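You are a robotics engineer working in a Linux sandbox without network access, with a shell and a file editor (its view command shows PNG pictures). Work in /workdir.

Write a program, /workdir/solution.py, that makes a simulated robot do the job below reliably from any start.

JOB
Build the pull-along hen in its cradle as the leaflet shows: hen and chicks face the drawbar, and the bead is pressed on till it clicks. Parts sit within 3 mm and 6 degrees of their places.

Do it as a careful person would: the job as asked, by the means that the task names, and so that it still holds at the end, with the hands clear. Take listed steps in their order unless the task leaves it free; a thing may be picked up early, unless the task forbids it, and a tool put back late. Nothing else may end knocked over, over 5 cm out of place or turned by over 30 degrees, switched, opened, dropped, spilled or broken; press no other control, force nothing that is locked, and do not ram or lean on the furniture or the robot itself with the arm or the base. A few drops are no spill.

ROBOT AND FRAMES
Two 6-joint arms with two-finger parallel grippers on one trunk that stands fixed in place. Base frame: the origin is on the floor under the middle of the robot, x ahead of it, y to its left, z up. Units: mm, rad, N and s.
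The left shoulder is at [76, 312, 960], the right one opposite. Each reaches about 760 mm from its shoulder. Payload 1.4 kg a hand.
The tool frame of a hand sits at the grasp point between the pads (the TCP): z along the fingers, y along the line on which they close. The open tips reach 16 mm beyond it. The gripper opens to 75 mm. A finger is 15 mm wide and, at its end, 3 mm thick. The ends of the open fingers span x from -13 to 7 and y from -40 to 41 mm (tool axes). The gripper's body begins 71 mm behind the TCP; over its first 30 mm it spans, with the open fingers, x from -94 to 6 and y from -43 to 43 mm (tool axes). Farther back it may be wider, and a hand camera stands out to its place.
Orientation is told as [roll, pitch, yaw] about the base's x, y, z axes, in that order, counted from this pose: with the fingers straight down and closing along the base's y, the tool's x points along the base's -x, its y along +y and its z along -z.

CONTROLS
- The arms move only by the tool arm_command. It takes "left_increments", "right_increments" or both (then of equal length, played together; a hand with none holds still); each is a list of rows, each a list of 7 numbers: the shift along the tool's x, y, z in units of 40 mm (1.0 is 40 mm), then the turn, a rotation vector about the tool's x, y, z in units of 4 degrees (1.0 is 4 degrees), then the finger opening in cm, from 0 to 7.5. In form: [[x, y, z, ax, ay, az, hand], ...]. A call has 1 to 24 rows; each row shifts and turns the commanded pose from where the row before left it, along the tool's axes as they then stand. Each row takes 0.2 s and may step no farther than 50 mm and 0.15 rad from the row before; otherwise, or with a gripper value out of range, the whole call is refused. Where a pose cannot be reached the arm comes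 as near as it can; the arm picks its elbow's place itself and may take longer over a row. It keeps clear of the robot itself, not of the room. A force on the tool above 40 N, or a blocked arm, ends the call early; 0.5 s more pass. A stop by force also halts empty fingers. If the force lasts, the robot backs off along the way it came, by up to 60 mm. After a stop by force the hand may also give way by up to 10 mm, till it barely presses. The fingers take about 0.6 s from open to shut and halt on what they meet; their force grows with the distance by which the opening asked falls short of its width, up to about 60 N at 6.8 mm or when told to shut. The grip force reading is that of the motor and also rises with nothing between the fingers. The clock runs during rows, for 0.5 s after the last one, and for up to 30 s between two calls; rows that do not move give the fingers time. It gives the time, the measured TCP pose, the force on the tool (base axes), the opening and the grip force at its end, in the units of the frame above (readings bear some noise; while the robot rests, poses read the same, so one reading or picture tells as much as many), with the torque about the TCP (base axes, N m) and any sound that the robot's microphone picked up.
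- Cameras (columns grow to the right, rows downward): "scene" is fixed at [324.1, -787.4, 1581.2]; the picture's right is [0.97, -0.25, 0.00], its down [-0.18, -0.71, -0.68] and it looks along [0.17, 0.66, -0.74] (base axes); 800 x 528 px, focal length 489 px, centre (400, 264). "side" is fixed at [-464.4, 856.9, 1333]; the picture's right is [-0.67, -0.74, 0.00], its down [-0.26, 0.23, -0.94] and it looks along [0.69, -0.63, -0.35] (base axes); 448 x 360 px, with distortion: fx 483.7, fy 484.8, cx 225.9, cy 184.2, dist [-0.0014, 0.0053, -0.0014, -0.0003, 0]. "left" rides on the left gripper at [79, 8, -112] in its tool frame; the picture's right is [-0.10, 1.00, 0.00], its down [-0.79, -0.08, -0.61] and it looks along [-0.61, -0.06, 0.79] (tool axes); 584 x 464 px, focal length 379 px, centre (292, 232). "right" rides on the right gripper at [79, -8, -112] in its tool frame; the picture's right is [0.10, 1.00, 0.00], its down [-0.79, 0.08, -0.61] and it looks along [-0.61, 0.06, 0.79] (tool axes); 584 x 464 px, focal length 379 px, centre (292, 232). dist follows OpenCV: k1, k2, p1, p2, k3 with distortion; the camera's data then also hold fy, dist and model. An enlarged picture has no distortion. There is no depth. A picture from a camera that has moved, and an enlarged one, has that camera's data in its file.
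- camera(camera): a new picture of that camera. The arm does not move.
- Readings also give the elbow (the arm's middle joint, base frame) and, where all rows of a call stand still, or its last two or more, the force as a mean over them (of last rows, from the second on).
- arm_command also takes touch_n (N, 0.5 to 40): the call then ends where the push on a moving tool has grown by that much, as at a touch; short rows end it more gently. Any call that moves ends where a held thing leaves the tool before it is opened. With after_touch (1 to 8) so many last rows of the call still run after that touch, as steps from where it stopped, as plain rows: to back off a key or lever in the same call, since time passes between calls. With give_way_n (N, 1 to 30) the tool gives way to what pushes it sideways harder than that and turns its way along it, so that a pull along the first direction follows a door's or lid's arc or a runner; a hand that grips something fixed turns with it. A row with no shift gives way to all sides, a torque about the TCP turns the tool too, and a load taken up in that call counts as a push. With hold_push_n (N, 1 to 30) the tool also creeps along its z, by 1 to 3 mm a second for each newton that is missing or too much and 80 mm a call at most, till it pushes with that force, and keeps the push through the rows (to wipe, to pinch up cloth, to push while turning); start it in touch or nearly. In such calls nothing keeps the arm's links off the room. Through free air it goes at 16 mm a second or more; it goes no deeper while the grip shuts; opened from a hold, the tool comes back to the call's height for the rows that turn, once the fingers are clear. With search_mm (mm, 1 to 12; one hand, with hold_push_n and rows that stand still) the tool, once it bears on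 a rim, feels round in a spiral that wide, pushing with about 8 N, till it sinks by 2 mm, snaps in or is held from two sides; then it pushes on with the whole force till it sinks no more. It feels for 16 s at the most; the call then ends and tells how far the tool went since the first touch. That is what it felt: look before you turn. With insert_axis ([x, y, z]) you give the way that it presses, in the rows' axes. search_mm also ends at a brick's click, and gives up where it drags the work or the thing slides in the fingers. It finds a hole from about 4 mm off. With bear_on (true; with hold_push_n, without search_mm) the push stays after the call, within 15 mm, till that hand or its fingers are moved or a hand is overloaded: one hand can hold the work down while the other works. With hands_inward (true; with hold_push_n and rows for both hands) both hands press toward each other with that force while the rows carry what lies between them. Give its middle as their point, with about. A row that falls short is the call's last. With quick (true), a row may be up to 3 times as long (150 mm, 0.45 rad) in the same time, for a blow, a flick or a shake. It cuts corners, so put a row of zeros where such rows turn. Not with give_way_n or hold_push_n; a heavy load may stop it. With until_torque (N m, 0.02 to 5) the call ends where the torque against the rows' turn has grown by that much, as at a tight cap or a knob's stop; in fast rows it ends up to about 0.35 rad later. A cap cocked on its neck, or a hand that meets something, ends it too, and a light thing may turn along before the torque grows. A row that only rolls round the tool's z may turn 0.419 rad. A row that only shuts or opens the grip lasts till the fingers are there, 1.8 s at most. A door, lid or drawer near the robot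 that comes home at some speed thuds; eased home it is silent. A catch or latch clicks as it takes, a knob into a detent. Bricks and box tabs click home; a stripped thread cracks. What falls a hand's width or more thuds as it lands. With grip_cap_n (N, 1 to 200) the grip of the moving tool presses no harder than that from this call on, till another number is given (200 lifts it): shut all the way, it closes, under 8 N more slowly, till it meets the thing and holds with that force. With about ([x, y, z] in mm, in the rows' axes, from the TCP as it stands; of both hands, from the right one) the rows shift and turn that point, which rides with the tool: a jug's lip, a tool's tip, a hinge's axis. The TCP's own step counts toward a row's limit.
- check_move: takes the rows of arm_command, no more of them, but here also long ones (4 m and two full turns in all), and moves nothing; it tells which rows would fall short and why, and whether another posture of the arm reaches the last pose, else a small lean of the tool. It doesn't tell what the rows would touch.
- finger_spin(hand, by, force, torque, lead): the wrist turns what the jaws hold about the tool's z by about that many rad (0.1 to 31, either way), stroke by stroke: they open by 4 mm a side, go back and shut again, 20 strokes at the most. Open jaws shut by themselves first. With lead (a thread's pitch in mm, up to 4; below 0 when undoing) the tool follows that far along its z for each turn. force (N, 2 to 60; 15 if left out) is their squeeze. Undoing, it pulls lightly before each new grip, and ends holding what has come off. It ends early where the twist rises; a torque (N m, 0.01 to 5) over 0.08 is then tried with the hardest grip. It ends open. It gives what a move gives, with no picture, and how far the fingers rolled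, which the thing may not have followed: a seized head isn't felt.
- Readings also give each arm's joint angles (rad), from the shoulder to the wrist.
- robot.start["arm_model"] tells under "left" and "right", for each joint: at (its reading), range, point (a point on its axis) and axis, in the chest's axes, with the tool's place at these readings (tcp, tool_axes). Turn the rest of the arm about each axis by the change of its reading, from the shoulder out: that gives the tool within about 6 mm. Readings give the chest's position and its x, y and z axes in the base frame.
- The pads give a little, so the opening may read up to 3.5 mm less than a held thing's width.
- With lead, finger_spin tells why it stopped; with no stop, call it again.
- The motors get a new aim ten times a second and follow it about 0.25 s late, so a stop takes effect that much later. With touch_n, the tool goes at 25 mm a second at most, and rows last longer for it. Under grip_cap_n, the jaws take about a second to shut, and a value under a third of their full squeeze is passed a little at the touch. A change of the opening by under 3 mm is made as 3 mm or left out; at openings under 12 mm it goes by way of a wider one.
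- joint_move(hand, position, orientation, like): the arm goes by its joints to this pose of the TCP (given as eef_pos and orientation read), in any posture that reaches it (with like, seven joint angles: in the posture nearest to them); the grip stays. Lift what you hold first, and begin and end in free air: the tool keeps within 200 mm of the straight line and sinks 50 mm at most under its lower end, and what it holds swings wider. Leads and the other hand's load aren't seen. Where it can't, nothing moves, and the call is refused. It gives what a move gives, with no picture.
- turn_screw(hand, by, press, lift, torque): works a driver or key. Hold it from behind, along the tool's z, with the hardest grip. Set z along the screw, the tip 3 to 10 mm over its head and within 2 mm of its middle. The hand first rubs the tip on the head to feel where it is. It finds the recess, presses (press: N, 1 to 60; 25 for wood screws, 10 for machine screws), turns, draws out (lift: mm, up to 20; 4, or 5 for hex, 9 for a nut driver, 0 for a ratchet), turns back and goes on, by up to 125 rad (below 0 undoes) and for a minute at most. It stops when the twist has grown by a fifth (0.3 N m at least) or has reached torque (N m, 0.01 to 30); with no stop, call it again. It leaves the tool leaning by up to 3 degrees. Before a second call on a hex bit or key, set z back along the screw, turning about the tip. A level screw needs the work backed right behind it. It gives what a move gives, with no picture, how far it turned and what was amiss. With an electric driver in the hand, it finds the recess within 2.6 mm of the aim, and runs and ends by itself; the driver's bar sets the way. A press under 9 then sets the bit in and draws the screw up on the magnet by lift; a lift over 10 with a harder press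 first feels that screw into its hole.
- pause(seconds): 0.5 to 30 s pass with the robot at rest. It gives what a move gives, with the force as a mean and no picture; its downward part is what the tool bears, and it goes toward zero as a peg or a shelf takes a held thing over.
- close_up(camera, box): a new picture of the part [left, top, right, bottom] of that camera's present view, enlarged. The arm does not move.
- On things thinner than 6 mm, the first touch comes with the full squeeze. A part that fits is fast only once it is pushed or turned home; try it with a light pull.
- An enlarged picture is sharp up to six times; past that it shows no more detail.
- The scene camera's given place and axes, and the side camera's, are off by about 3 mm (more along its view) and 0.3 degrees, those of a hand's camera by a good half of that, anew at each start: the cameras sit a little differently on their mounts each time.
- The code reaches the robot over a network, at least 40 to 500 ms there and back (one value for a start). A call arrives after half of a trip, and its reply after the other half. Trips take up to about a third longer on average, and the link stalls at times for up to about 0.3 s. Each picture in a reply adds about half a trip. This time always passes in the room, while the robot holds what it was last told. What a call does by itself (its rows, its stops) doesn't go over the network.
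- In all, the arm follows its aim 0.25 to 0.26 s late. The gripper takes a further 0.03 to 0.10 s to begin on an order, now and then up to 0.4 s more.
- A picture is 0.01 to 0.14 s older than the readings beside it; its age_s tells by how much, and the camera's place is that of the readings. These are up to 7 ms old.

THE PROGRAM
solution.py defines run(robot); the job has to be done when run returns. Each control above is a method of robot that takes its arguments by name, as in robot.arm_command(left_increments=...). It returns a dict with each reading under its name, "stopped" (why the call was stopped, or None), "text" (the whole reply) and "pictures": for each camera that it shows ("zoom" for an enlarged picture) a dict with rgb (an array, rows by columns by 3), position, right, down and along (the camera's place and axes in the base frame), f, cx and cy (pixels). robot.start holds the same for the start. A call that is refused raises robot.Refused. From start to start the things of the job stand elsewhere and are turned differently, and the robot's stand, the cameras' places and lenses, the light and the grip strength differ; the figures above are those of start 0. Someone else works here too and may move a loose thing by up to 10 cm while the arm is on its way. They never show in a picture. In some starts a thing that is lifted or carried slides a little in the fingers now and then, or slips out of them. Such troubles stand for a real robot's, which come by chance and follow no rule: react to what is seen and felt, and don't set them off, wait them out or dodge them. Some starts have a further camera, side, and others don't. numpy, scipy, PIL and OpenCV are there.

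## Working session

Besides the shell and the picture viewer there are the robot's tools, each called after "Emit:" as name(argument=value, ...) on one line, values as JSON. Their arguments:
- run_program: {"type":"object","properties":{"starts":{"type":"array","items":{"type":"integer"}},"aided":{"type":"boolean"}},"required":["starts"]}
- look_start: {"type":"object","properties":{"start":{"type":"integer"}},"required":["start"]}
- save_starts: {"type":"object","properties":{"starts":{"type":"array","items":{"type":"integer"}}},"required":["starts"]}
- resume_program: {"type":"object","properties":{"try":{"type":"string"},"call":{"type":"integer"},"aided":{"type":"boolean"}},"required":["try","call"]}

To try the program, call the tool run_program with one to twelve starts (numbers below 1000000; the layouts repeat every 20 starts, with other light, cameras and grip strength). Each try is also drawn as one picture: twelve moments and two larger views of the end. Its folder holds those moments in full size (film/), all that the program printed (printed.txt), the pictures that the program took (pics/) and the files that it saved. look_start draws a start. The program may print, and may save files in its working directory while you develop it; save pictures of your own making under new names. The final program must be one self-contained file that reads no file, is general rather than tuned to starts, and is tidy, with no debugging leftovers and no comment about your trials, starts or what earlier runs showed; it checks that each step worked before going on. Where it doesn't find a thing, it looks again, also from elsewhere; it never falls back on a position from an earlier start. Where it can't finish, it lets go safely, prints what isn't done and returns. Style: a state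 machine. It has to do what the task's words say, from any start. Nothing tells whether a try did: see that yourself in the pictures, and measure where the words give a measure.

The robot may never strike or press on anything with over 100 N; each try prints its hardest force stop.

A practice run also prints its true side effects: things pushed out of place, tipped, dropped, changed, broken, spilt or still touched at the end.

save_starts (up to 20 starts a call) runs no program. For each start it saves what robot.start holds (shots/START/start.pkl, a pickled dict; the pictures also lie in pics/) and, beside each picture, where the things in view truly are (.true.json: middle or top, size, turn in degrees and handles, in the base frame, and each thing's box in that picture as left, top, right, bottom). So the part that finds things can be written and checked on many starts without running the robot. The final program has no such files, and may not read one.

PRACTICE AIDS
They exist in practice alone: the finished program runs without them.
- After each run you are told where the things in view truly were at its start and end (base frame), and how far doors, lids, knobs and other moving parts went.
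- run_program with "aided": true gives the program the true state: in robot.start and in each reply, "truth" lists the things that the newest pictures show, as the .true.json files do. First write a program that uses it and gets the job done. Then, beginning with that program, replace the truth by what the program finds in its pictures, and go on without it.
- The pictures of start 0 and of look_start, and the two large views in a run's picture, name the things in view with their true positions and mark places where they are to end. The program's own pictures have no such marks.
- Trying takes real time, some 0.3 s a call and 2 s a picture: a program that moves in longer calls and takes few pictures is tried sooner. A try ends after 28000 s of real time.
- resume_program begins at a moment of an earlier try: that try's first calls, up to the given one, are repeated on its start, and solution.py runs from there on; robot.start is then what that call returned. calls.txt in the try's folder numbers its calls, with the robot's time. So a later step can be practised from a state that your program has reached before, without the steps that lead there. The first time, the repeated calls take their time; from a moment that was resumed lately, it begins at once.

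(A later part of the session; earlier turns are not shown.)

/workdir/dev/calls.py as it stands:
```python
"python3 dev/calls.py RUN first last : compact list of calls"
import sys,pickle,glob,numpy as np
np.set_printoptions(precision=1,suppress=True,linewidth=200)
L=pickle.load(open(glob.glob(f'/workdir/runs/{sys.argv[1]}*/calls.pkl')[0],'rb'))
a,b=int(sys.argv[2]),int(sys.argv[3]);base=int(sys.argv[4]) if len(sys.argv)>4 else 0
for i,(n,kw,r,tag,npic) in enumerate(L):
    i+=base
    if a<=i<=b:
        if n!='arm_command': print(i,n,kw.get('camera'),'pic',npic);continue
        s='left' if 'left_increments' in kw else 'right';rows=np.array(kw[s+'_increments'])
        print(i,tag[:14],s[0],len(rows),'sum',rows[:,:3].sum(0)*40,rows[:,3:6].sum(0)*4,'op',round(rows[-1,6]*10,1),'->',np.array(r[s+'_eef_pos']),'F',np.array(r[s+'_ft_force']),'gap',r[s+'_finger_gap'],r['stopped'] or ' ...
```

```bash
cd /workdir && cat src/i_find.py
```

```text
# ---------------------------------------------------------------- finding things

RASTER, UNSEEN = 3.0, 0.25
WHOLE_TABLE = np.array([[320.0, -640.0], [780.0, 460.0]])


def stencil(cell, thing, rest):
    """Points on a thing at rest, with what it carries, and on the ground around it.

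    Gives the points, their paints, and weights that reward the paint on the thing only.
    """
    points, paints = [], []
    for member in cell.riding_on(thing):
        specks, faces = member.shape.specks
        pose, paint = rest @ inv(thing.pose) @ member.pose, member.shape.paints[faces]
        shown = (member.shape.normals[faces] @ pose[2, :3] > -0.3) & (paint == np.bincount(paint).argmax())
        if member.seat:
            shown &= specks[:, 2] > member.shape.points[:, 2].min() + member.seat.depth
        if member.kind != "cradle":
            points.append(place(pose, specks[shown]))
            paints.append(paint[shown])
    points, paints = np.concatenate(points), np.concatenate(paints)
    kinds, random = np.unique(paints), np.random.default_rng(0)
    chosen = np.concatenate([random.choice(np.nonzero(paints == kind)[0], max(14, 70 // len(kinds))) for kind in kinds])
    ways = circle(0, 0, 1, 24)
    rim = points[(points[:, :2] @ ways.T).argmax(0), :2] + 7 * ways
    return (np.vstack([points[chosen], np.c_[rim, np.full(len(rim), points[:, 2].min())]]),
            np.r_[paints[chosen], np.full(len(rim), np.bincount(paints).argmax())],
            np.r_[np.full(len(chosen), 1 / len(chosen)), np.full(len(rim), -0.5 / len(rim))])


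class Chart:
    """A picture's colours, laid out on level planes; what known things hide counts for little."""

    def __init__(self, cell, shot, margin):
        camera, self.view = shot
        self.view.pose = camera.pose
        owners, bodies = cell.bodies(camera)
        drawing = Drawing(self.view, bodies)
        flat = [i for i, owner in enumerate(owners) if isinstance(owner, Thing) and owner.kind in FIXTURES]
        self.hidden = ~np.isin(drawing.owners, [-1, *flat])[drawing.face]
        self.taken = drawing.paints[drawing.face]
        self.hues = hues(cv2.blur(self.view.rgb, (2, 2)))
        self.margin = int(margin / RASTER) + 1
        self.corner, self.size = WHOLE_TABLE[0], np.ceil((WHOLE_TABLE[1] - WHOLE_TABLE[0]) / RASTER).astype(int)
        self.maps, self.layers = {}, {}

    def layer(self, paint, level):
        if paint not in self.maps:
            like = np.minimum(2.2 * likeness(self.hues, paint), 1) * (self.taken != paint)
            self.maps[paint] = np.where(self.hidden, UNSEEN, like).astype(np.float32)
        if (paint, level) not in self.layers:
            view, origin = self.view, [*(self.corner - self.margin * RASTER), level * RASTER]
            lens = np.array([[view.f, 0, view.centre[0]], [0, view.f, view.centre[1]], [0, 0, 1]])
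            plane = inv(view.pose)[:3] @ np.column_stack([[0, RASTER, 0, 0], [RASTER, 0, 0, 0], [*origin, 1]])
            self.layers[paint, level] = cv2.warpPerspective(
                self.maps[paint], lens @ plane, tuple(self.size[::-1] + 2 * self.margin),
                flags=cv2.INTER_LINEAR | cv2.WARP_INVERSE_MAP, borderValue=UNSEEN)
        return self.layers[paint, level]

    def scores(self, points, paints, weights):
        """How well a stencil matches at each place of the region."""
        total = np.zeros(self.size, np.float32)
        for (i, j, level), paint, weight in zip(np.round(points / RASTER).astype(int), paints, weights):
            i, j = i + self.margin, j + self.margin
            cv2.scaleAdd(self.layer(paint, level)[i:i + self.size[0], j:j + self.size[1]], weight, total, total)
        return total


def guesses(cell, shot, thing, count=4):
    """The likeliest few poses of a thing that stands on the table, turned and shifted."""
    rest = frame((CHASSIS_TOP if thing.kind == "cradle" else TABLE) * Z)
    points, paints, weights = stencil(cell, thing, rest)
    reach = np.linalg.norm(points[:, :2], axis=1).max()
    chart, peaks = Chart(cell, shot, reach), []
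    for yaw in np.linspace(0, 360, int(np.clip(reach / 2, 18, 72)), endpoint=False):
        scores = chart.scores(points @ turn(Z, yaw).T, paints, weights)
        for _ in range(2):
            i, j = np.unravel_index(scores.argmax(), scores.shape)
            peaks.append((scores[i, j], frame([*(chart.corner + RASTER * np.array([i, j])), 0], turn(Z, yaw)) @ rest))
            scores[max(i - 12, 0):i + 13, max(j - 12, 0):j + 13] = 0
    chosen = []
    for score, pose in sorted(peaks, key=lambda peak: -peak[0]):
        if score < max(0.4, 0.75 * max(peak[0] for peak in peaks)) or len(chosen) == count:
            break
        gaps = [apart(other @ nearest_likeness(thing.kind, inv(other) @ pose), pose) for other in chosen]
        if all(mm > 20 or degrees > 35 for mm, degrees in gaps):
            chosen.append(pose)
    return chosen


def find(cell, shot, thing):
    """Looks all over one picture for a thing that stands on the table, and checks each guess in an enlarged one."""

    def fit_at(pose, close_up):
        thing.found = True
        thing.put(None, pose, np.zeros(6))
        fit = cell.fit(close_up, thing, spread(4, [2, 2, 5]), blind=True)
        thing.found = False
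        return fit

    def merit(fit):
        return (fit.count >= 2 * FEWEST_EDGES and min(fit.support, fit.sureness) > 0.68) * (fit.support + 2 * fit.detail)

    middle = thing.shape.middle
    for guess in guesses(cell, shot, thing):
        close_up = cell.snap(shot[0].name, place(guess, middle), thing.shape.radius + 30)
        fit = fit_at(guess, close_up)
        if fit.support > 0.3:
            at = np.r_[place(fit.pose, middle)[:2], place(guess, middle)[2]]
            fit = max((fit_at(frame(at, turn(Z, yaw_of(fit.pose) + more)) @ frame(-middle), close_up) for more in (0, 180)),
                      key=merit)
        if merit(fit):
            thing.found = True
            thing.put(None, fit.start, on_table(40, 20))
            cell.belief.learn(relative_rows(thing, shot[0], fit.start), fit.information, fit.pull, PICTURE_FLOOR)
            break
    return thing.found
```

```bash
cd /workdir && dev/v 060_start107 505 525 "bead" | cut -c1-150 | head -40; echo; dev/v 060_start107 622 645 | cut -c1-150 | head -40; python3 dev/calls.py 060_start107 630 642 | cut -c1-200
```

```text
= line_up 507 p153
 #155 right bead exp 21 cnt 20 sup 0.91 sure 0.70 det 0.91 d [-0.5 -0.1 0 -0.2 0.3 0] sd [0.2 0.6 0.2] 
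 #155 right bead exp 21 cnt 19 sup 0.86 sure 0.67 det 0.86 d [-0.5 -0.5 0.1 -0.4 -0.3 0] sd [0.4 1.3 0.3] 
 #155 right bead exp 21 cnt 19 sup 0.86 sure 0.67 det 0.86 d [-0.5 -0.5 0.1 -0.4 -0.3 0] sd [0.4 1.3 0.3] 
 watch [0 0.2 16.3 -0.5 0.2 0.2] hold [-0.4 -0.1 -0.5 -0.3 0.7 0] ch [0 0.5 0]
= enter 509 p155
 advance F 0 -> [0 0.4 3.3 0 0 0] read [-4.6 4. 0.9]
 #157 right bead exp 22 cnt 21 sup 0.95 sure 0.80 det 0.95 d [0 0 -0.4 0.2 -0.3 0] sd [0.2 0.6 0.2] 
 watch [-0.1 0 3.2 0 -0.4 0.4] hold [-0.3 -0.1 -0.9 0 0.3 0] ch [0 0.4 0]
= push 514 p157
 advance F 1.5 -> [0.3 0 0.3 0.5 0 -0.2] read [-4.5 3.9 3.3]
 advance F 1.5 -> [0.5 0.2 0.7 0.2 -0.2 -0.2] read [-4.5 4.4 1.2]
 advance F 3 -> [1.4 0.3 0.4 0.2 -0.5 -0.1] read [1.5 -3.5 5.6]
 advance F 5 -> [1.3 -0.1 0 0.1 -0.3 0] read [-2. 2.5 6.]
 advance F 8 -> [1.5 0.1 0 0.2 -0.3 -0.1] read [-3.1 2.5 9.3]
 SAID heard: snap
 advance F 12 -> [1.4 0.7 -0.4 0.2 -0.5 0] read [1.5 -2. 14.8]
 #159 right bead exp 21 cnt 15 sup 0.71 sure 0.53 det 0.71 d [-0.2 -0.1 -0.9 -0.3 0 0] sd [0.3 0.7 0.3] 
 #159 right bead exp 21 cnt 16 sup 0.70 sure 0.54 det 0.70 d [-0.1 0 -1.1 1.3 -1.6 0] sd [0.5 1.4 0.5] 
 #159 right bead exp 21 cnt 16 sup 0.70 sure 0.54 det 0.70 d [-0.1 0 -1.1 1.3 -1.6 0] sd [0.5 1.4 0.5] 
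 watch [0.6 -0.3 1.3 0.6 0.5 0.8] hold [-0.4 -0.1 -0.8 -0.1 0.4 0] ch [0.3 -1.1 0]
PUSH: the bead is not where it was
= recover 522 p159
= release 522 p159
= check 525 p159
 #160 left bead exp 26 cnt 30 sup 0.97 sure 0.97 det 0.98 d [0.2 0 1.0 -0.3 0.7 -0.1] sd [0.3 0.3 1.2] 
 #161 right bead exp 57 cnt 49 sup 0.86 sure 0.86 det 0.88 d [-0.1 0.1 -2.0 0.4 -0.2 -0.3] sd [0.2 0.5 0.1] 
 judge bead left right GOOD [0.1 0.1 0 0 0.5 -0.2]

= enter 622 p196
 advance F 2.0 -> [9.4 1.3 2.5 1.9 -0.1 -0.1] read [10.3 -2.4 -2.]
 watch [12.5 1.1 -0.1 2.6 3.1 -0.1] hold [0 0 0 -0.2 0.3 -0.1] ch [-0.6 -0.4 0]
 advance F 2.0 -> [10.7 1.1 1.2 2.3 -1.3 0.5] read [-5.2 -0.1 -0.2]
 watch [12.6 0.8 -0.1 2.1 0.7 0.7] hold [0 0 0 -0.2 0.3 -0.1] ch [-1.3 0 0]
= line_up 631 p198
 watch [19.6 0 1.5 1.2 -1.0 0.9] hold [0.3 -0.4 0 -0.5 -0.1 0] ch [0 -0.1 0]
 watch [19.3 0.2 0.6 2.3 0 0.2] hold [0.3 -0.4 0 -0.5 -0.4 0] ch [-0.1 -0.1 0]
= enter 636 p202
ENTER: the left arm was stopped: stopped in row 2 (right hand): the force on the tool passed its limit at 45 N (the readings are from after the stop);
= recover 637 p202
= route 640 p202
 -> right wing right cost 32.3 grip w 9.8 dir [0 0.1 -0.9] MEET
= reach 640 p202
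630 enter right wi l 2 sum [-8.3  4.   0.9] [-0.7 -1.9 -1. ] op 0.0 -> [580.3  -7.2 850. ] F [ 4.9 -1.  -0.1] gap 37.4 
631 enter right wi l 3 sum [-11.1   0.9  -0.1] [-0.2 -0.3  0.4] op 0.0 -> [589.   -6.  851.5] F [-8.2  1.   2.2] gap 37.4 
632 close_up left pic 199
633 close_up scene pic 200
634 line_up right  l 3 sum [ 3.  -0.6  3. ] [-1.3  1.4 -0.6] op 0.0 -> [587.4  -8.9 850.9] F [-8.8  1.9  2.1] gap 37.4 
635 close_up left pic 201
636 close_up scene pic 202
637 enter right wi l 2 sum [ 1.6 -3.3 -0.2] [-0.1 -0.1  0.4] op 0.0 -> [585.7  -9.3 850.2] F [-4.6  0.7  0.1] gap 37.4 stopped in row 2 (right hand): the force on the tool passed its limit at 45 N (th
638 recover right  l 3 sum [-10.    1.7  -1.7] [-0.  -0.  -0.2] op 0.0 -> [597.   -7.3 850.3] F [ 2.9 -1.   0.3] gap 37.4 
639 recover right  r 4 sum [ 18.2 -41.8 -41.5] [10.2  7.4 -1.7] op 0.0 -> [ 593.7 -276.   848.5] F [ 1.1 -0.3 -2.5] gap 0.0 
640 recover right  r 9 sum [ 11.8 -17.5 -39.2] [ 2.3  2.4 -0.3] op 0.0 -> [ 600.5 -280.4  894.2] F [ 1.1 -0.3 -1.3] gap 0.0 
641 reach right wi l 15 sum [ 236.4 -115.9  -22.6] [-20.4 -29.   21.2] op 0.0 -> [ 396.2 -120.1  858.1] F [ 2.  -1.  -1.6] gap 37.1 
642 reach right wi r 1 sum [0. 0. 0.] [0. 0. 0.] op 19.8 -> [ 601.3 -281.6  896.1] F [-1.9 -0.9 -0.9] gap 19.9 
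```

```bash
cd /workdir && wc -l src/*.py && cat dev/sub.py && cat dev/b
```

```text
   106 src/a_math.py
    76 src/b_kin.py
   135 src/c_shape.py
   152 src/d_parts.py
   350 src/e_vision.py
    64 src/f_belief.py
   190 src/g_arm.py
   215 src/h_cell.py
   120 src/i_find.py
   192 src/i_hunt.py
   296 src/i_plan.py
   390 src/j_route.py
   317 src/k_travel.py
   117 src/l_search.py
   669 src/m_job.py
  3389 total
import os;os.chdir('/workdir')
def sub(f,a,b):
    f=f if '/' in f else __import__('glob').glob(f'/workdir/src/{f}*.py')[0]
    s=open(f).read();assert s.count(a)==1,(f,s.count(a),a);open(f,'w').write(s.replace(a,b))
def between(f,a,b,new):
    "replaces from a up to (not including) b"
    f=f if '/' in f else __import__('glob').glob(f'/workdir/src/{f}*.py')[0]
    s=open(f).read();assert s.count(a)==1,(f,s.count(a),a);i=s.index(a);j=s.index(b,i+1) if b else len(s);open(f,'w').write(s[:i]+new+s[j:])
#!/bin/sh
cd /workdir && python3 dev/mk.py dev/base.py dev/$1.py
```

```bash
cd /workdir && cat src/m_job.py
```

```text
# ---------------------------------------------------------------- fitting a part

GRIP_FORCE, PAD_GIVE = 45.0, 1.7
ENTRY, HOME, GENTLE = 4.6, 1.6, 3.0
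ON_GRIP = np.array([1.3, 0.7, 1.3])
IN_HAND, SEATED = spread([0.6, 0.3, 0.6], [0.6, 1.5, 0.6]), spread(0.4, 1.0)
ASIDES = 0.9 * np.array([(0, 0), (0, 0), (1, 0), (-1, 0), (0, 1), (0, -1)])
FORCES = (1.5, 3, 5, 8, 12, 17, 22, 27, 32)
SIDEWAYS_FORCE = 12.0


class Fitting:
    """The part in a hand on its way into a seat. Its progress is told in mm short of home."""

    def __init__(self, cell, part, move):
        self.cell, self.part, self.arm, self.seat = cell, part, move.arm, move.seat
        likeness = nearest_likeness(part.kind, move.pose)
        part.put(self.arm, part.local @ inv(likeness), IN_HAND)
        final, out = move.pose @ inv(likeness), self.seat.local_out
        self.stop, self.lean = final[:3, 3] @ out, final[:3, :3]
        self.hover = self.seat.depth + HOVER
        self.front = out * (part.shape.points @ out).min()
        self.planned_hold, self.force = part.local, 0.0
        self.tries, self.guesses, self.lead = 0, 0, np.zeros(2)
        self.across = np.eye(3)[self.seat.local_out == 0]
        self.observed, self.backed, self.rest = False, not self.seat.hold, cell.chassis.local
        self.arm.heard = ""

    def aim(self, short):
        """The tool's pose with the part so far short of home."""
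        aside = (ASIDES[self.guesses] + self.lead) @ self.across
        return self.seat.pose @ frame(short * self.seat.local_out + aside, self.lean) @ inv(self.part.local)

    @property
    def tip(self):
        """The end of the part that goes in first, in the tool's frame."""
        return place(self.part.local, self.front)

    @property
    def mouth(self):
        return place(self.seat.pose, self.front + self.seat.depth * self.seat.local_out)

    @property
    def short(self):
        return self.seat.misfit(self.part.pose)[0]

    @property
    def slid(self):
        mm, degrees = apart(inv(self.planned_hold), inv(self.part.local))
        return mm > 3 or degrees > 7

    @property
    def arrived(self):
        if self.part.kind == "bead":
            return "snap" in self.arm.heard or "click" in self.arm.heard
        return self.short < self.stop + (1.5 if self.stop or self.seat is not self.seat.whole else 0.7)

    def watch(self):
        """Looks at the part and its seat; also with the fixed cameras after a miss, or while a hand's cannot."""
        names, blind = [self.arm.side, self.arm.other.side], not self.cell.cameras[self.arm.side].covers(self.mouth)
        if self.tries or blind or not self.observed or self.arm.other.pressing:
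            names += onlookers(self.cell, self.mouth, [self.part])
        self.part.loosen(IN_HAND / 2)
        if blind:
            self.cell.look(names[:1], [self.part])
        marks = [thing for thing in self.cell.riding_on(self.seat.host) if thing.kind in FEATHERS and self.part.kind in FEATHERS]
        if self.cell.look(names, [*stack(self.seat.host), *marks, self.part], self.mouth)[-1] is False:
            raise Missing(self.part)

    def settle(self, short, within):
        """Brings the part so far short of home, and within so many mm of its line."""
        self.arm.settle(self.aim(short), within + 2 * np.abs(self.seat.local_out), self.tip, self.seat.pose[:3, :3])

    def advance(self, step, force):
        """Pushes the part on, and tells how far it went."""
        before, self.force = self.short, force
        self.arm.press(self.aim(max(before - step, self.stop - 0.8)), -force * self.seat.out, self.tip, pace=2.5)
        self.seat.host.jostle()
        return before - self.short

    def note_miss(self):
        """Aims against the way the part went astray or, if the pictures show none, a little to one side."""
        astray = self.across @ place(inv(self.seat.pose), self.part.pose[:3, 3]) - ASIDES[self.guesses]
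        self.tries += 1
        if np.linalg.norm(astray) > 1:
            self.lead = np.clip(self.lead - 0.4 * astray, -1, 1)
        else:
            self.guesses += 1

    def ease(self):
        """Lets a chassis that has been tipped sink back, so that it does not fling the part off when that is let go."""
        chassis = self.cell.chassis
        for _ in range(3):
            if apart(self.rest, chassis.local)[1] > 1:
                self.arm.go(chassis.parent.pose @ self.rest @ inv(chassis.pose) @ self.arm.pose, pace=2.5, pressing=True)
                chassis.loosen(chassis.wander)
                self.cell.look([*self.cell.arms], stack(self.seat.host), self.mouth)


# ---------------------------------------------------------------- the job

MOST_SETBACKS, MOST_GRASPS = 8, 9


class State(Enum):
    SURVEY = auto()
    CHOOSE = auto()
    REACH = auto()
    GRASP = auto()
    EXAMINE = auto()
    DRAG = auto()
    SLIDE = auto()
    ROUTE = auto()
    APPROACH = auto()
    LINE_UP = auto()
    ENTER = auto()
    PUSH = auto()
    RELEASE = auto()
    CHECK = auto()
    TAMP = auto()
    SQUEEZE = auto()
    INSPECT = auto()
    RECOVER = auto()
    SEARCH = auto()
    PUT_DOWN = auto()
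    FINISH = auto()
    DONE = auto()


class Verdict(Enum):
    GOOD = auto()
    AMISS = auto()
    GONE = auto()


PRESSED_BY = {"pin": State.TAMP, "wing": State.SQUEEZE}
LOCKED_BY = {"wheel": "pin", "bar": "bead"}


class Job:
    """The state machine: each state is a method of the same name, which gives the next state."""

    def __init__(self, robot):
        self.cell = Cell(robot)
        self.seats = unpack(self.cell)
        self.setbacks, self.grasps, self.inspections = Counter(), Counter(), 0
        self.doubted, self.dragged = set(), set()
        self.seat = self.part = self.move = self.fitting = self.attempt = None
        self.suspect = self.vouched = None

    def run(self, state=State.SURVEY):
        while state is not State.DONE:
            try:
                state = getattr(self, state.name.lower())()
            except (Setback, self.cell.robot.Refused, ArithmeticError, LookupError, ValueError) as trouble:
                print(f"{state.name}: {trouble}")
                self.setbacks[self.seat] += 1
                self.suspect = getattr(trouble, "thing", self.suspect)
                if self.attempt:
                    self.attempt[0].mishaps += [self.attempt[1]] * (4 if isinstance(trouble, Impasse) else 1)
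                state = State.RECOVER if self.setbacks[self.seat] < MOST_SETBACKS + 4 else State.DONE
        left = [seat.name for seat in self.seats if not seat.done]
        print("Not done: " + ", ".join(left) if left else "The hen is built.")

    @property
    def held(self):
        return next((thing for thing in self.cell.things if thing.holder), None)

    def survey(self):
        """Finds the things, and learns the errors of both arms from them."""
        cell, scene = self.cell, self.cell.cameras["scene"]
        roots = [thing for thing in cell.things if thing.parent is None]
        for shot in itertools.chain([(scene, scene.view(cell.robot.start["pictures"]["scene"]))], overviews(cell)):
            if shot[0].parent:
                take_bearings(cell, shot)
            for thing in roots:
                if not thing.found and (thing.kind in FIXTURES or shot[0].parent):
                    find(cell, shot, thing)
        return State.CHOOSE

    def best_move(self, parts):
        """The part that is easiest to bring to the seat, and what to do with it first."""
        relays = [seat.perch for seat in self.seats
                  if seat.kind == self.seat.kind and seat.kind in PERCHES and not (seat.part or seat.perch.part)]
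        for least in (0.4, -1.0, -2.5):
            best, chosen = Move(), None
            for part in parts:
                move = Routes(self.cell, part, least).first_move(self.seat, relays, best.cost)
                if move.cost < best.cost:
                    best, chosen = move, part
            if chosen:
                return chosen, best
        return None, None

    def choose(self):
        """Takes up the leaflet's next seat."""
        seat = next((seat for seat in self.seats if not seat.done), None)
        if seat is not self.seat:
            for arm in self.cell.arms.values():
                arm.mishaps.clear()
        self.seat, self.fitting, self.attempt = seat, None, None
        if self.setbacks[seat] >= MOST_SETBACKS:
            return State.FINISH
        if seat is None:
            return State.INSPECT
        self.suspect = next((thing for thing in self.cell.things if not thing.found), None)
        if self.suspect:
            return State.SEARCH
        if seat in self.doubted:
            self.doubted.remove(seat)
            self.part = seat.part
            return State.CHECK
        if seat.part and (seat.kind == "pin" or seat.kind == "wing" and self.setbacks[seat] % 4 < 3):
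            self.part = seat.part
            return PRESSED_BY[seat.kind]
        spare = [thing for thing in self.cell.things
                 if thing.kind == seat.kind and not (thing.seat and thing.seat in self.seats)]
        begun = [thing for thing in spare if not thing.seat or thing.seat.whole in self.seats]
        parts = [seat.part] if seat.part else begun or spare
        tray, fallen = parts[0].parent, parts[0].fallen and not parts[0].seat
        self.cell.depth = max(LEAFLET_FRONT, fallen * (place(parts[0].pose, parts[0].shape.points)[:, 0].max() + 12))
        self.part, self.move = self.best_move(parts)
        if self.part is None and fallen:
            self.part = parts[0]
            return State.SLIDE
        if self.part is None and tray and tray.kind in TRAY_LAYOUT and tray not in self.dragged:
            self.part, self.move = dragging_move(self.cell, parts[0])
        if self.part is None:
            raise Setback(f"there is no way to bring the {seat.name}")
        return State.REACH

    def grasp_pose(self, back=0.0):
        return self.part.pose @ self.move.grip @ frame(-back * Z)

    def sight(self):
        """Looks at the part that is about to be taken. One that a search has just vouched for may show badly."""
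        arm, nodes = self.move.arm, stack(self.part)
        seen = self.cell.look([arm.side] + [arm.other.side] * bool(self.part.holder), nodes)
        if seen[-1] is False and nodes[seen.index(False)] is not self.vouched:
            raise Missing(nodes[seen.index(False)])

    def reach(self):
        """Brings the open hand before the part, wherever that is."""
        cell, part, arm = self.cell, self.part, self.move.arm
        if part.holder:
            travel(cell, part.holder, self.move.meeting)
        self.attempt = arm, self.grasp_pose()
        set_opening(cell, arm, self.move.width + TAKING_PLAY)
        travel(cell, arm, self.grasp_pose(BACK_OFF), short=45)
        expected = part.pose
        self.sight()
        if apart(expected, part.pose)[0] > 12 and not part.holder:
            return State.CHOOSE
        travel(cell, arm, self.grasp_pose(BACK_OFF))
        if part.seat and part.seat.hold and not hold_down(cell, arm.other, -part.seat.hold, [self.grasp_pose(), arm.pose]):
            raise Impasse("there is no room to hold the chassis down")
        return State.GRASP

    def grasp(self):
        """Closes on the part, frees it from its place or the other hand, and sees how it is held."""
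        cell, part, arm = self.cell, self.part, self.move.arm
        giver, part.handled = part.holder, True
        self.grasps[self.seat] += 1
        self.setbacks[self.seat] += self.grasps[self.seat] > MOST_GRASPS
        for _ in range(3):
            arm.settle(self.grasp_pose(BACK_OFF - 8), (3, 2, 4))
            self.sight()
            if apart(arm.pose, self.grasp_pose(BACK_OFF - 8))[0] < 7:
                break
        arm.escape = -BACK_OFF * self.grasp_pose()[:3, 2]
        arm.go(self.grasp_pose(12), pace=6)
        arm.go(self.grasp_pose(3), pace=5)
        arm.settle(self.grasp_pose(), ON_GRIP)
        arm.shut(GRIP_FORCE)
        self.vouched = None
        if self.misheld:
            raise Setback(f"the {part.kind} is not held as planned")
        if self.move.drag is not None:
            return State.DRAG
        arm.escape = None if giver else way_out(part.seat, part.pose)
        seat, pose, taken = part.seat, part.pose, arm.pose
        part.jostle()
        part.unseat()
        part.put(arm, inv(self.move.grip), spread(1, 3))
        if seat is self.seat and not seat.hold and seat.entered(pose) and self.setbacks[seat] % 3:
            likeness = nearest_likeness(part.kind, inv(seat.pose) @ pose)
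            self.fitting = Fitting(cell, part, Move(arm=arm, seat=seat, pose=likeness))
            self.fitting.watch()
            self.fitting.advance(0.0, FORCES[0])
            return State.PUSH
        if giver:
            giver.escape = -BACK_OFF * giver.pose[:3, 2]
            giver.spread_to(giver.gap + PAD_GIVE + LEAVING_PLAY)
        arm.get_clear()
        arm.other.get_clear()
        if seat and arm.gap > 3 and self.misheld and not self.stays(seat.host):
            arm.go(taken, pace=4, pressing=True)
            arm.escape = -BACK_OFF * taken[:3, 2]
            seat.receive(part, SHIFTED)
            raise Setback(f"the {part.kind} has jammed in its place")
        if cell.look([arm.side] + [arm.other.side] * bool(giver), [part]) == [False]:
            raise Missing(part)
        return State.EXAMINE if part.fallen and not (giver or seat) else State.ROUTE

    def examine(self):
        """Sees afresh how the part lies in the hand."""
        part = self.held
        arm, finding = part.holder, study(self.cell, part, [part.pose])
        if finding and finding.sureness > LIKELY:
            part.put(arm, inv(arm.pose) @ finding.pose, spread(1.5, 3))
            self.cell.look([arm.side, arm.other.side], [part], finding.pivot[:3, 3], part.shape.radius + 30)
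        return State.ROUTE

    @property
    def misheld(self):
        return abs(self.move.arm.gap + PAD_GIVE - self.move.width) > 2.5

    def stays(self, host):
        """Whether the pictures show a host where it was."""
        before = host.pose
        return self.cell.look([self.move.arm.side], [host]) != [False] and apart(before, host.pose)[0] < 4

    def drag(self):
        """Moves a tray a little by the part in the fingers."""
        arm, tray = self.move.arm, self.part.parent
        self.dragged.add(tray)
        start = arm.pose
        for share in np.linspace(0.1, 1, 10):
            arm.go(between(start, self.move.drag @ start, share), pace=5)
        arm.pressing = True
        arm.relax()
        done = arm.pose @ inv(start)
        at = self.part.pose[:3, 3]
        tray.put(None, frame(place(done, at) * [1, 1, 0], turn(Z, yaw_of(done))) @ frame(at * [-1, -1, 0]) @ tray.pose, on_table(4, 2))
        arm.spread_to(arm.gap + PAD_GIVE + TAKING_PLAY)
        arm.escape = -BACK_OFF * arm.pose[:3, 2]
        arm.get_clear()
        self.sight()
< truncated lines 341-356 >
... part.put(None, shifted(part.pose, shift), STILL)
        arm.go(shifted(pose, stroke), pace=6)
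        arm.get_clear()
        return State.SEARCH

    def route(self):
        """Chooses the next move by how the part lies in the hand."""
        self.held.holder.other.get_clear()
        self.part, self.move = self.best_move([self.held])
        if self.part is None or self.setbacks[self.seat] >= MOST_SETBACKS:
            self.setbacks[self.seat] += 1
            return State.PUT_DOWN
        return State.APPROACH if self.move.grip is None else State.REACH

    def approach(self):
        """Brings the part before its seat, with the other hand's camera watching."""
        cell, arm = self.cell, self.move.arm
        fitting = self.fitting = Fitting(cell, self.part, self.move)
        self.attempt = arm, fitting.aim(fitting.stop)
        travel(cell, arm, fitting.aim(fitting.hover), short=20)
        own = unit(cell.cameras[arm.side].pose[:3, 3] - fitting.mouth)
        fitting.observed = post_observer(cell, arm.other, fitting.mouth, [self.part, fitting.seat.host],
                                         [own, fitting.seat.out + 0.5 * own],
                                         work=[fitting.aim(fitting.hover), fitting.aim(fitting.stop)])
        fitting.watch()
        if fitting.slid:
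            return State.ROUTE
        travel(cell, arm, fitting.aim(fitting.hover))
        return State.LINE_UP

    def line_up(self):
        """Corrects the hand until the pictures agree that the part is before the seat."""
        fitting = self.fitting
        arm, seat = fitting.arm, fitting.seat
        for _ in range(3):
            aim = fitting.aim(fitting.hover)
            fitting.settle(fitting.hover, 1.5)
            fitting.watch()
            if fitting.slid:
                return State.ROUTE
            if strides(aim, fitting.aim(fitting.hover)) < 2.5:
                break
        if not fitting.backed and hold_down(self.cell, arm.other, seat.hold, [arm.pose, fitting.aim(fitting.stop)]):
            fitting.backed = True
            fitting.watch()
        return State.ENTER

    def enter(self):
        """Puts the part in by the first few mm, or draws it back to try a little to one side.

        A seat that leans away at the first touch is followed once.
        """
        fitting = self.fitting
        arm, seat = fitting.arm, fitting.seat
        arm.escape, start = (ENTRY + HOVER) * seat.out, seat.depth + 2.5
        arm.go(fitting.aim(start), pace=4)
        for _ in range(2):
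            fitting.settle(start, 0.65)
            mouth = fitting.mouth
            fitting.advance(fitting.short - seat.depth + ENTRY, 2.0 * abs(seat.hold))
            fitting.watch()
            if seat.entered(self.part.pose):
                return State.PUSH
            if (mouth - fitting.mouth) @ seat.out < 2 or fitting.slid:
                break
            start = fitting.short
        fitting.note_miss()
        arm.get_clear()
        self.part.loosen(SLID / 4)
        if fitting.tries == 3:
            self.cell.recalibrate()
        if fitting.tries == len(ASIDES):
            raise Setback(f"the {seat.kind} does not go in")
        return State.LINE_UP

    def push(self):
        """Pushes no harder than it takes to bring the part home."""
        fitting = self.fitting
        most = GENTLE if not fitting.backed else FORCES[-1] if fitting.seat.local_out[2] else SIDEWAYS_FORCE
        for force in (force for force in FORCES if force <= most):
            while not fitting.arrived and fitting.advance(4.0, force) > 1.2:
                pass
            if fitting.arrived:
                fitting.watch()
                if fitting.arrived or fitting.slid:
                    break
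        return State.RELEASE

    def release(self):
        fitting, part = self.fitting, self.part
        arm, seat, short = fitting.arm, fitting.seat, max(fitting.short, 0)
        if fitting.force > GENTLE:
            arm.press(arm.pose, -GENTLE / 2 * seat.out, fitting.tip)
        fitting.ease()
        arm.spread_to(arm.gap + PAD_GIVE + LEAVING_PLAY)
        arm.escape, arm.pressing = -BACK_OFF * arm.pose[:3, 2], False
        seat.receive(part, SEATED, short)
        part.loosen(spread(0.5 + 0.5 * short * np.abs(seat.local_out), 1.5 + 2.5 * np.abs(seat.local_out)))
        arm.get_clear()
        seat.host.jostle()
        if part.kind == "bead" and not fitting.arrived:
            raise Setback("the bead did not click")
        return State.CHECK

    def judge(self, seat, names):
        """Looks how the part in a seat sits; None if the pictures do not tell."""
        seen = self.cell.look(names, stack(seat.part), seat.middle, max(WINDOW, seat.part.shape.radius + 15))[-1]
        if not seen:
            return None if seen is None else Verdict.GONE
        short, aside, degrees = seat.misfit(seat.part.pose)
        loose = 1 if seat is seat.whole else 3
        excess, doubt = short - loose * HOME, doubt_between(seat.part, seat.host, seat.pose)
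        depth_doubt, turn_doubt = (np.sqrt(seat.local_out @ doubt[k:k + 3, k:k + 3] @ seat.local_out) for k in (0, 3))
        if depth_doubt > max(0.6, abs(excess) / 1.5) or seat.kind in FEATHERS and turn_doubt > 1.5 * DEGREE:
            return None
        return Verdict.GOOD if excess < 0 and aside < 2.2 * loose and degrees < 4.5 * loose else Verdict.AMISS

    def views_of(self, seat):
        """Cameras that may show the part in a seat, the handiest first."""
        cell = self.cell
        yield [*cell.arms]
        yield onlookers(cell, seat.middle, [seat.part])
        for arm in cell.arms.values():
            arm.get_clear()
        for arm in sorted(cell.arms.values(), key=lambda arm: np.linalg.norm(arm.chain.foot - seat.middle)):
            if post_observer(cell, arm, seat.middle, [seat.part], [seat.out]):
                yield [arm.side]

    def check(self):
        """Sees how the part sits now that it has been let go; a bad finding takes a second opinion."""
        seat, fitting, self.fitting = self.part.seat, self.fitting, None
        if fitting and seat is self.seat and seat.kind in PRESSED_BY and seat.misfit(self.part.pose)[0] > HOME:
            return PRESSED_BY[seat.kind]
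        verdicts = []
        for names in self.views_of(seat):
            verdicts += filter(None, [self.judge(seat, names)])
            if Verdict.GOOD in verdicts or verdicts.count(Verdict.AMISS) > 1:
                break
        for arm in self.cell.arms.values():
            arm.get_clear()
        if Verdict.GOOD in verdicts or not verdicts:
            seat.done = seat is seat.whole
            return State.CHOOSE
        if self.locked(seat):
            self.setbacks[seat] = MOST_SETBACKS
        elif Verdict.AMISS not in verdicts:
            raise Missing(self.part)
        raise Setback(f"the {seat.name} does not sit well")

    def locked(self, seat):
        """Whether later parts keep this one from being taken up again."""
        later = [other for other in self.seats[self.seats.index(seat.whole) + 1:] if other.part]
        return any(other.host is seat.part or LOCKED_BY.get(seat.kind) == other.kind
                   and np.linalg.norm(other.middle - seat.middle) < 40 for other in later)

    def tamp(self):
        """Presses a pin home with shut fingertips."""
        cell, pin, seat = self.cell, self.part, self.seat

        def head():
            return place(pin.pose, PIN_LENGTH * Z)

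        plans = []
        for arm in (arm for arm in cell.arms.values() if arm.escape is None):
            other = arm.other
            pose, cost = bearing_pose(cell, arm, [head()], [other.pose if other.pressing else other.pose_at(PARKED)])
            if pose is not None and (other.pressing or holding_pose(cell, other, seat.hold, [pose]) is not None):
                plans.append((cost, arm, pose))
        if not plans:
            raise Setback("there is no room to press the pin home")
        _, arm, pose = min(plans, key=lambda plan: plan[0])
        self.attempt = arm, pose
        come_to_bear(cell, arm, pose)
        if not arm.other.pressing and not hold_down(cell, arm.other, seat.hold, [pose]):
            raise Impasse("there is no room to hold the chassis down")
        cell.look([arm.side], stack(seat.host))
        pin.loosen(SEATED)
        cell.look([arm.side], [pin], head(), 25)
        tip, axes = fingertip(pose), pose[:3, :3]
        for slack in np.linspace(1.8, 3.0, 6):
            pose = frame(head() - axes @ tip, axes)
            arm.settle(shifted(pose, 2.5 * Z), (0.8, 0.8, 1.5), tip, np.eye(3))
            arm.press(pose, -GENTLE * Z, tip)
            cell.look([arm.side], [pin], head(), 25)
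            if np.linalg.norm((place(arm.pose, tip) - head())[:2]) < slack:
                break
        short = max(seat.misfit(pin.pose)[0], 0)
        sunk = bear_down(arm, frame(head() - axes @ tip, axes), short)
        seat.receive(pin, SEATED, max(short - sunk, 0))
        pin.loosen(spread([0, 0, 3], 0))
        arm.get_clear()
        seat.host.jostle()
        return State.CHECK

    def squeeze(self):
        """Presses the wings home between the fingers, across the hen."""
        cell, seat = self.cell, self.seat
        hen = seat.host
        wings = [other for other in self.seats if other.kind == "wing" and other.part]
        flanks = np.array([flank(hen, wings, side) for side in (1, -1)])
        (high, low), now = flanks.T[0] * [1, -1], flanks.T[1] * [1, -1]
        middle = (high + low + now.sum()) / 4
        grips = squeezing_grips(middle, high - low)
        obstacles = cell.obstacles([wing.part for wing in wings] + [hen])
        opening = 2 * np.abs(now - middle).max() + TAKING_PLAY
        plans = [(*best_grip(grips, [Stop(arm, grips, hen.pose[None], 0, 0 * Z, opening - high + low, obstacles, 0.4)])[:2], arm)
                 for arm in cell.arms.values()]
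        cost, grip, arm = min(plans, key=lambda plan: plan[0])
        if np.isinf(cost):
            raise Setback("there is no way to press the wings on")
        for each in cell.arms.values():
            each.get_clear()
        self.part, self.move = hen, Move(cost, arm, grips.frames[grip])
        self.attempt = arm, self.grasp_pose()
        set_opening(cell, arm, opening)
        travel(cell, arm, self.grasp_pose(BACK_OFF + 10))
        self.sight()
        arm.escape = -(BACK_OFF + 10) * arm.pose[:3, 2]
        arm.go(self.grasp_pose(5), pace=6)
        arm.settle(self.grasp_pose(), ON_GRIP)
        arm.shut(GRIP_FORCE)
        arm.spread_to(arm.gap + PAD_GIVE + TAKING_PLAY)
        for wing in wings:
            wing.receive(wing.part, SEATED)
            wing.part.loosen(spread([2, 0, 0], 0))
        arm.get_clear()
        hen.jostle()
        self.part = seat.part
        return State.CHECK

    def inspect(self):
        """Looks over the finished toy; whatever is amiss is taken up again."""
        self.inspections += 1
        if self.inspections > 2:
            return State.FINISH
        cell = self.cell
        for side, y in (("left", 90), ("right", -90)):
            post_observer(cell, cell.arms[side], place(cell.chassis.pose, (0, y, 40)), [cell.chassis], [Z], (280, 400))
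        for seat in self.seats:
            seat.part.loosen(SEATED / 2 + spread(0, 2.0 * np.abs(seat.local_out)))
            nearest = "left" if seat.middle[1] > cell.chassis.pose[1, 3] else "right"
            verdict = (self.judge(seat, [nearest]) or self.judge(seat, [cell.arms[nearest].other.side])
                       or self.judge(seat, onlookers(cell, seat.middle, [seat.part])))
            if verdict in (Verdict.AMISS, Verdict.GONE):
                seat.done = False
                self.doubted.add(seat)
        return State.CHOOSE if self.doubted else State.FINISH

    def recover(self):
        """Gets both hands clear after a setback, and finds out what they still hold."""
        cell, part, fitting = self.cell, self.held, self.fitting
        if part and part.holder.gap < 3:
            self.suspect = part
            part.put(None, part.pose, STILL)
            part.found, part = False, None
        if part and fitting and fitting.arm.escape is not None and fitting.short < fitting.seat.depth - 3:
            self.suspect = None
            return State.RELEASE
        for arm in sorted(cell.arms.values(), key=lambda arm: arm.pressing):
            if arm.opening == 0 and arm.gap > 3 and not (part and part.holder is arm):
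                arm.spread_to(arm.gap + PAD_GIVE + TAKING_PLAY)
            arm.get_clear()
        self.fitting = None
        if self.setbacks[self.seat] >= MOST_SETBACKS:
            return State.PUT_DOWN if part else State.FINISH
        if part and self.suspect is part and self.setbacks[self.seat] % 3 == 0:
            return State.PUT_DOWN
        if part:
            suspect, self.suspect = self.suspect, None
            return State.EXAMINE if suspect is part else State.ROUTE
        return State.SEARCH if self.suspect else State.CHOOSE

    def search(self):
        """Finds a lost thing. A part may turn out to be in the seat that it came from, or was bound for."""
        cell, thing, self.suspect = self.cell, self.suspect, None
        thing = thing.parent if thing is cell.chassis else thing
        seat, before = thing.seat, thing.pose
        near = np.minimum(place(before, thing.shape.middle), [np.inf, np.inf, CHASSIS_TOP]) if before[0, 3] > TRUNK_FRONT else None
        if seat:
            seat.done = False
        thing.unseat()
        thing.found, thing.fallen = False, thing.handled
        if not search_for(cell, thing, near, seat):
            self.setbacks[self.seat] += 3
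            raise Setback(f"the {thing.kind} is nowhere to be seen")
        for seat in (seat for seat in (thing.origin, self.seat) if seat and seat.kind == thing.kind):
            short, aside, degrees = seat.misfit(thing.pose)
            if short < seat.depth and aside < 4 and degrees < 12 and not (thing.seat or seat.part):
                seat.receive(thing, SHIFTED, short)
                self.doubted |= {seat} & {self.seat}
        self.vouched = thing if apart(before, thing.pose)[0] < 3 else None
        return State.CHOOSE

    def put_down(self):
        """Lays the held part on the table, to take it anew or to leave it there."""
        part = self.held
        arm = part.holder
        pose = laying_pose(self.cell, part)
        travel(self.cell, arm, shifted(pose, 25 * Z))
        arm.go(pose, pace=5)
        arm.spread_to(arm.gap + PAD_GIVE + TAKING_PLAY)
        part.put(None, part.pose, STILL)
        part.origin, self.suspect, arm.escape = None, part, 50 * Z
        arm.get_clear()
        return State.SEARCH if self.setbacks[self.seat] < MOST_SETBACKS else State.FINISH

    def finish(self):
        for arm in self.cell.arms.values():
            park(self.cell, arm)
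        return State.DONE


def run(robot):
    Job(robot).run()
```

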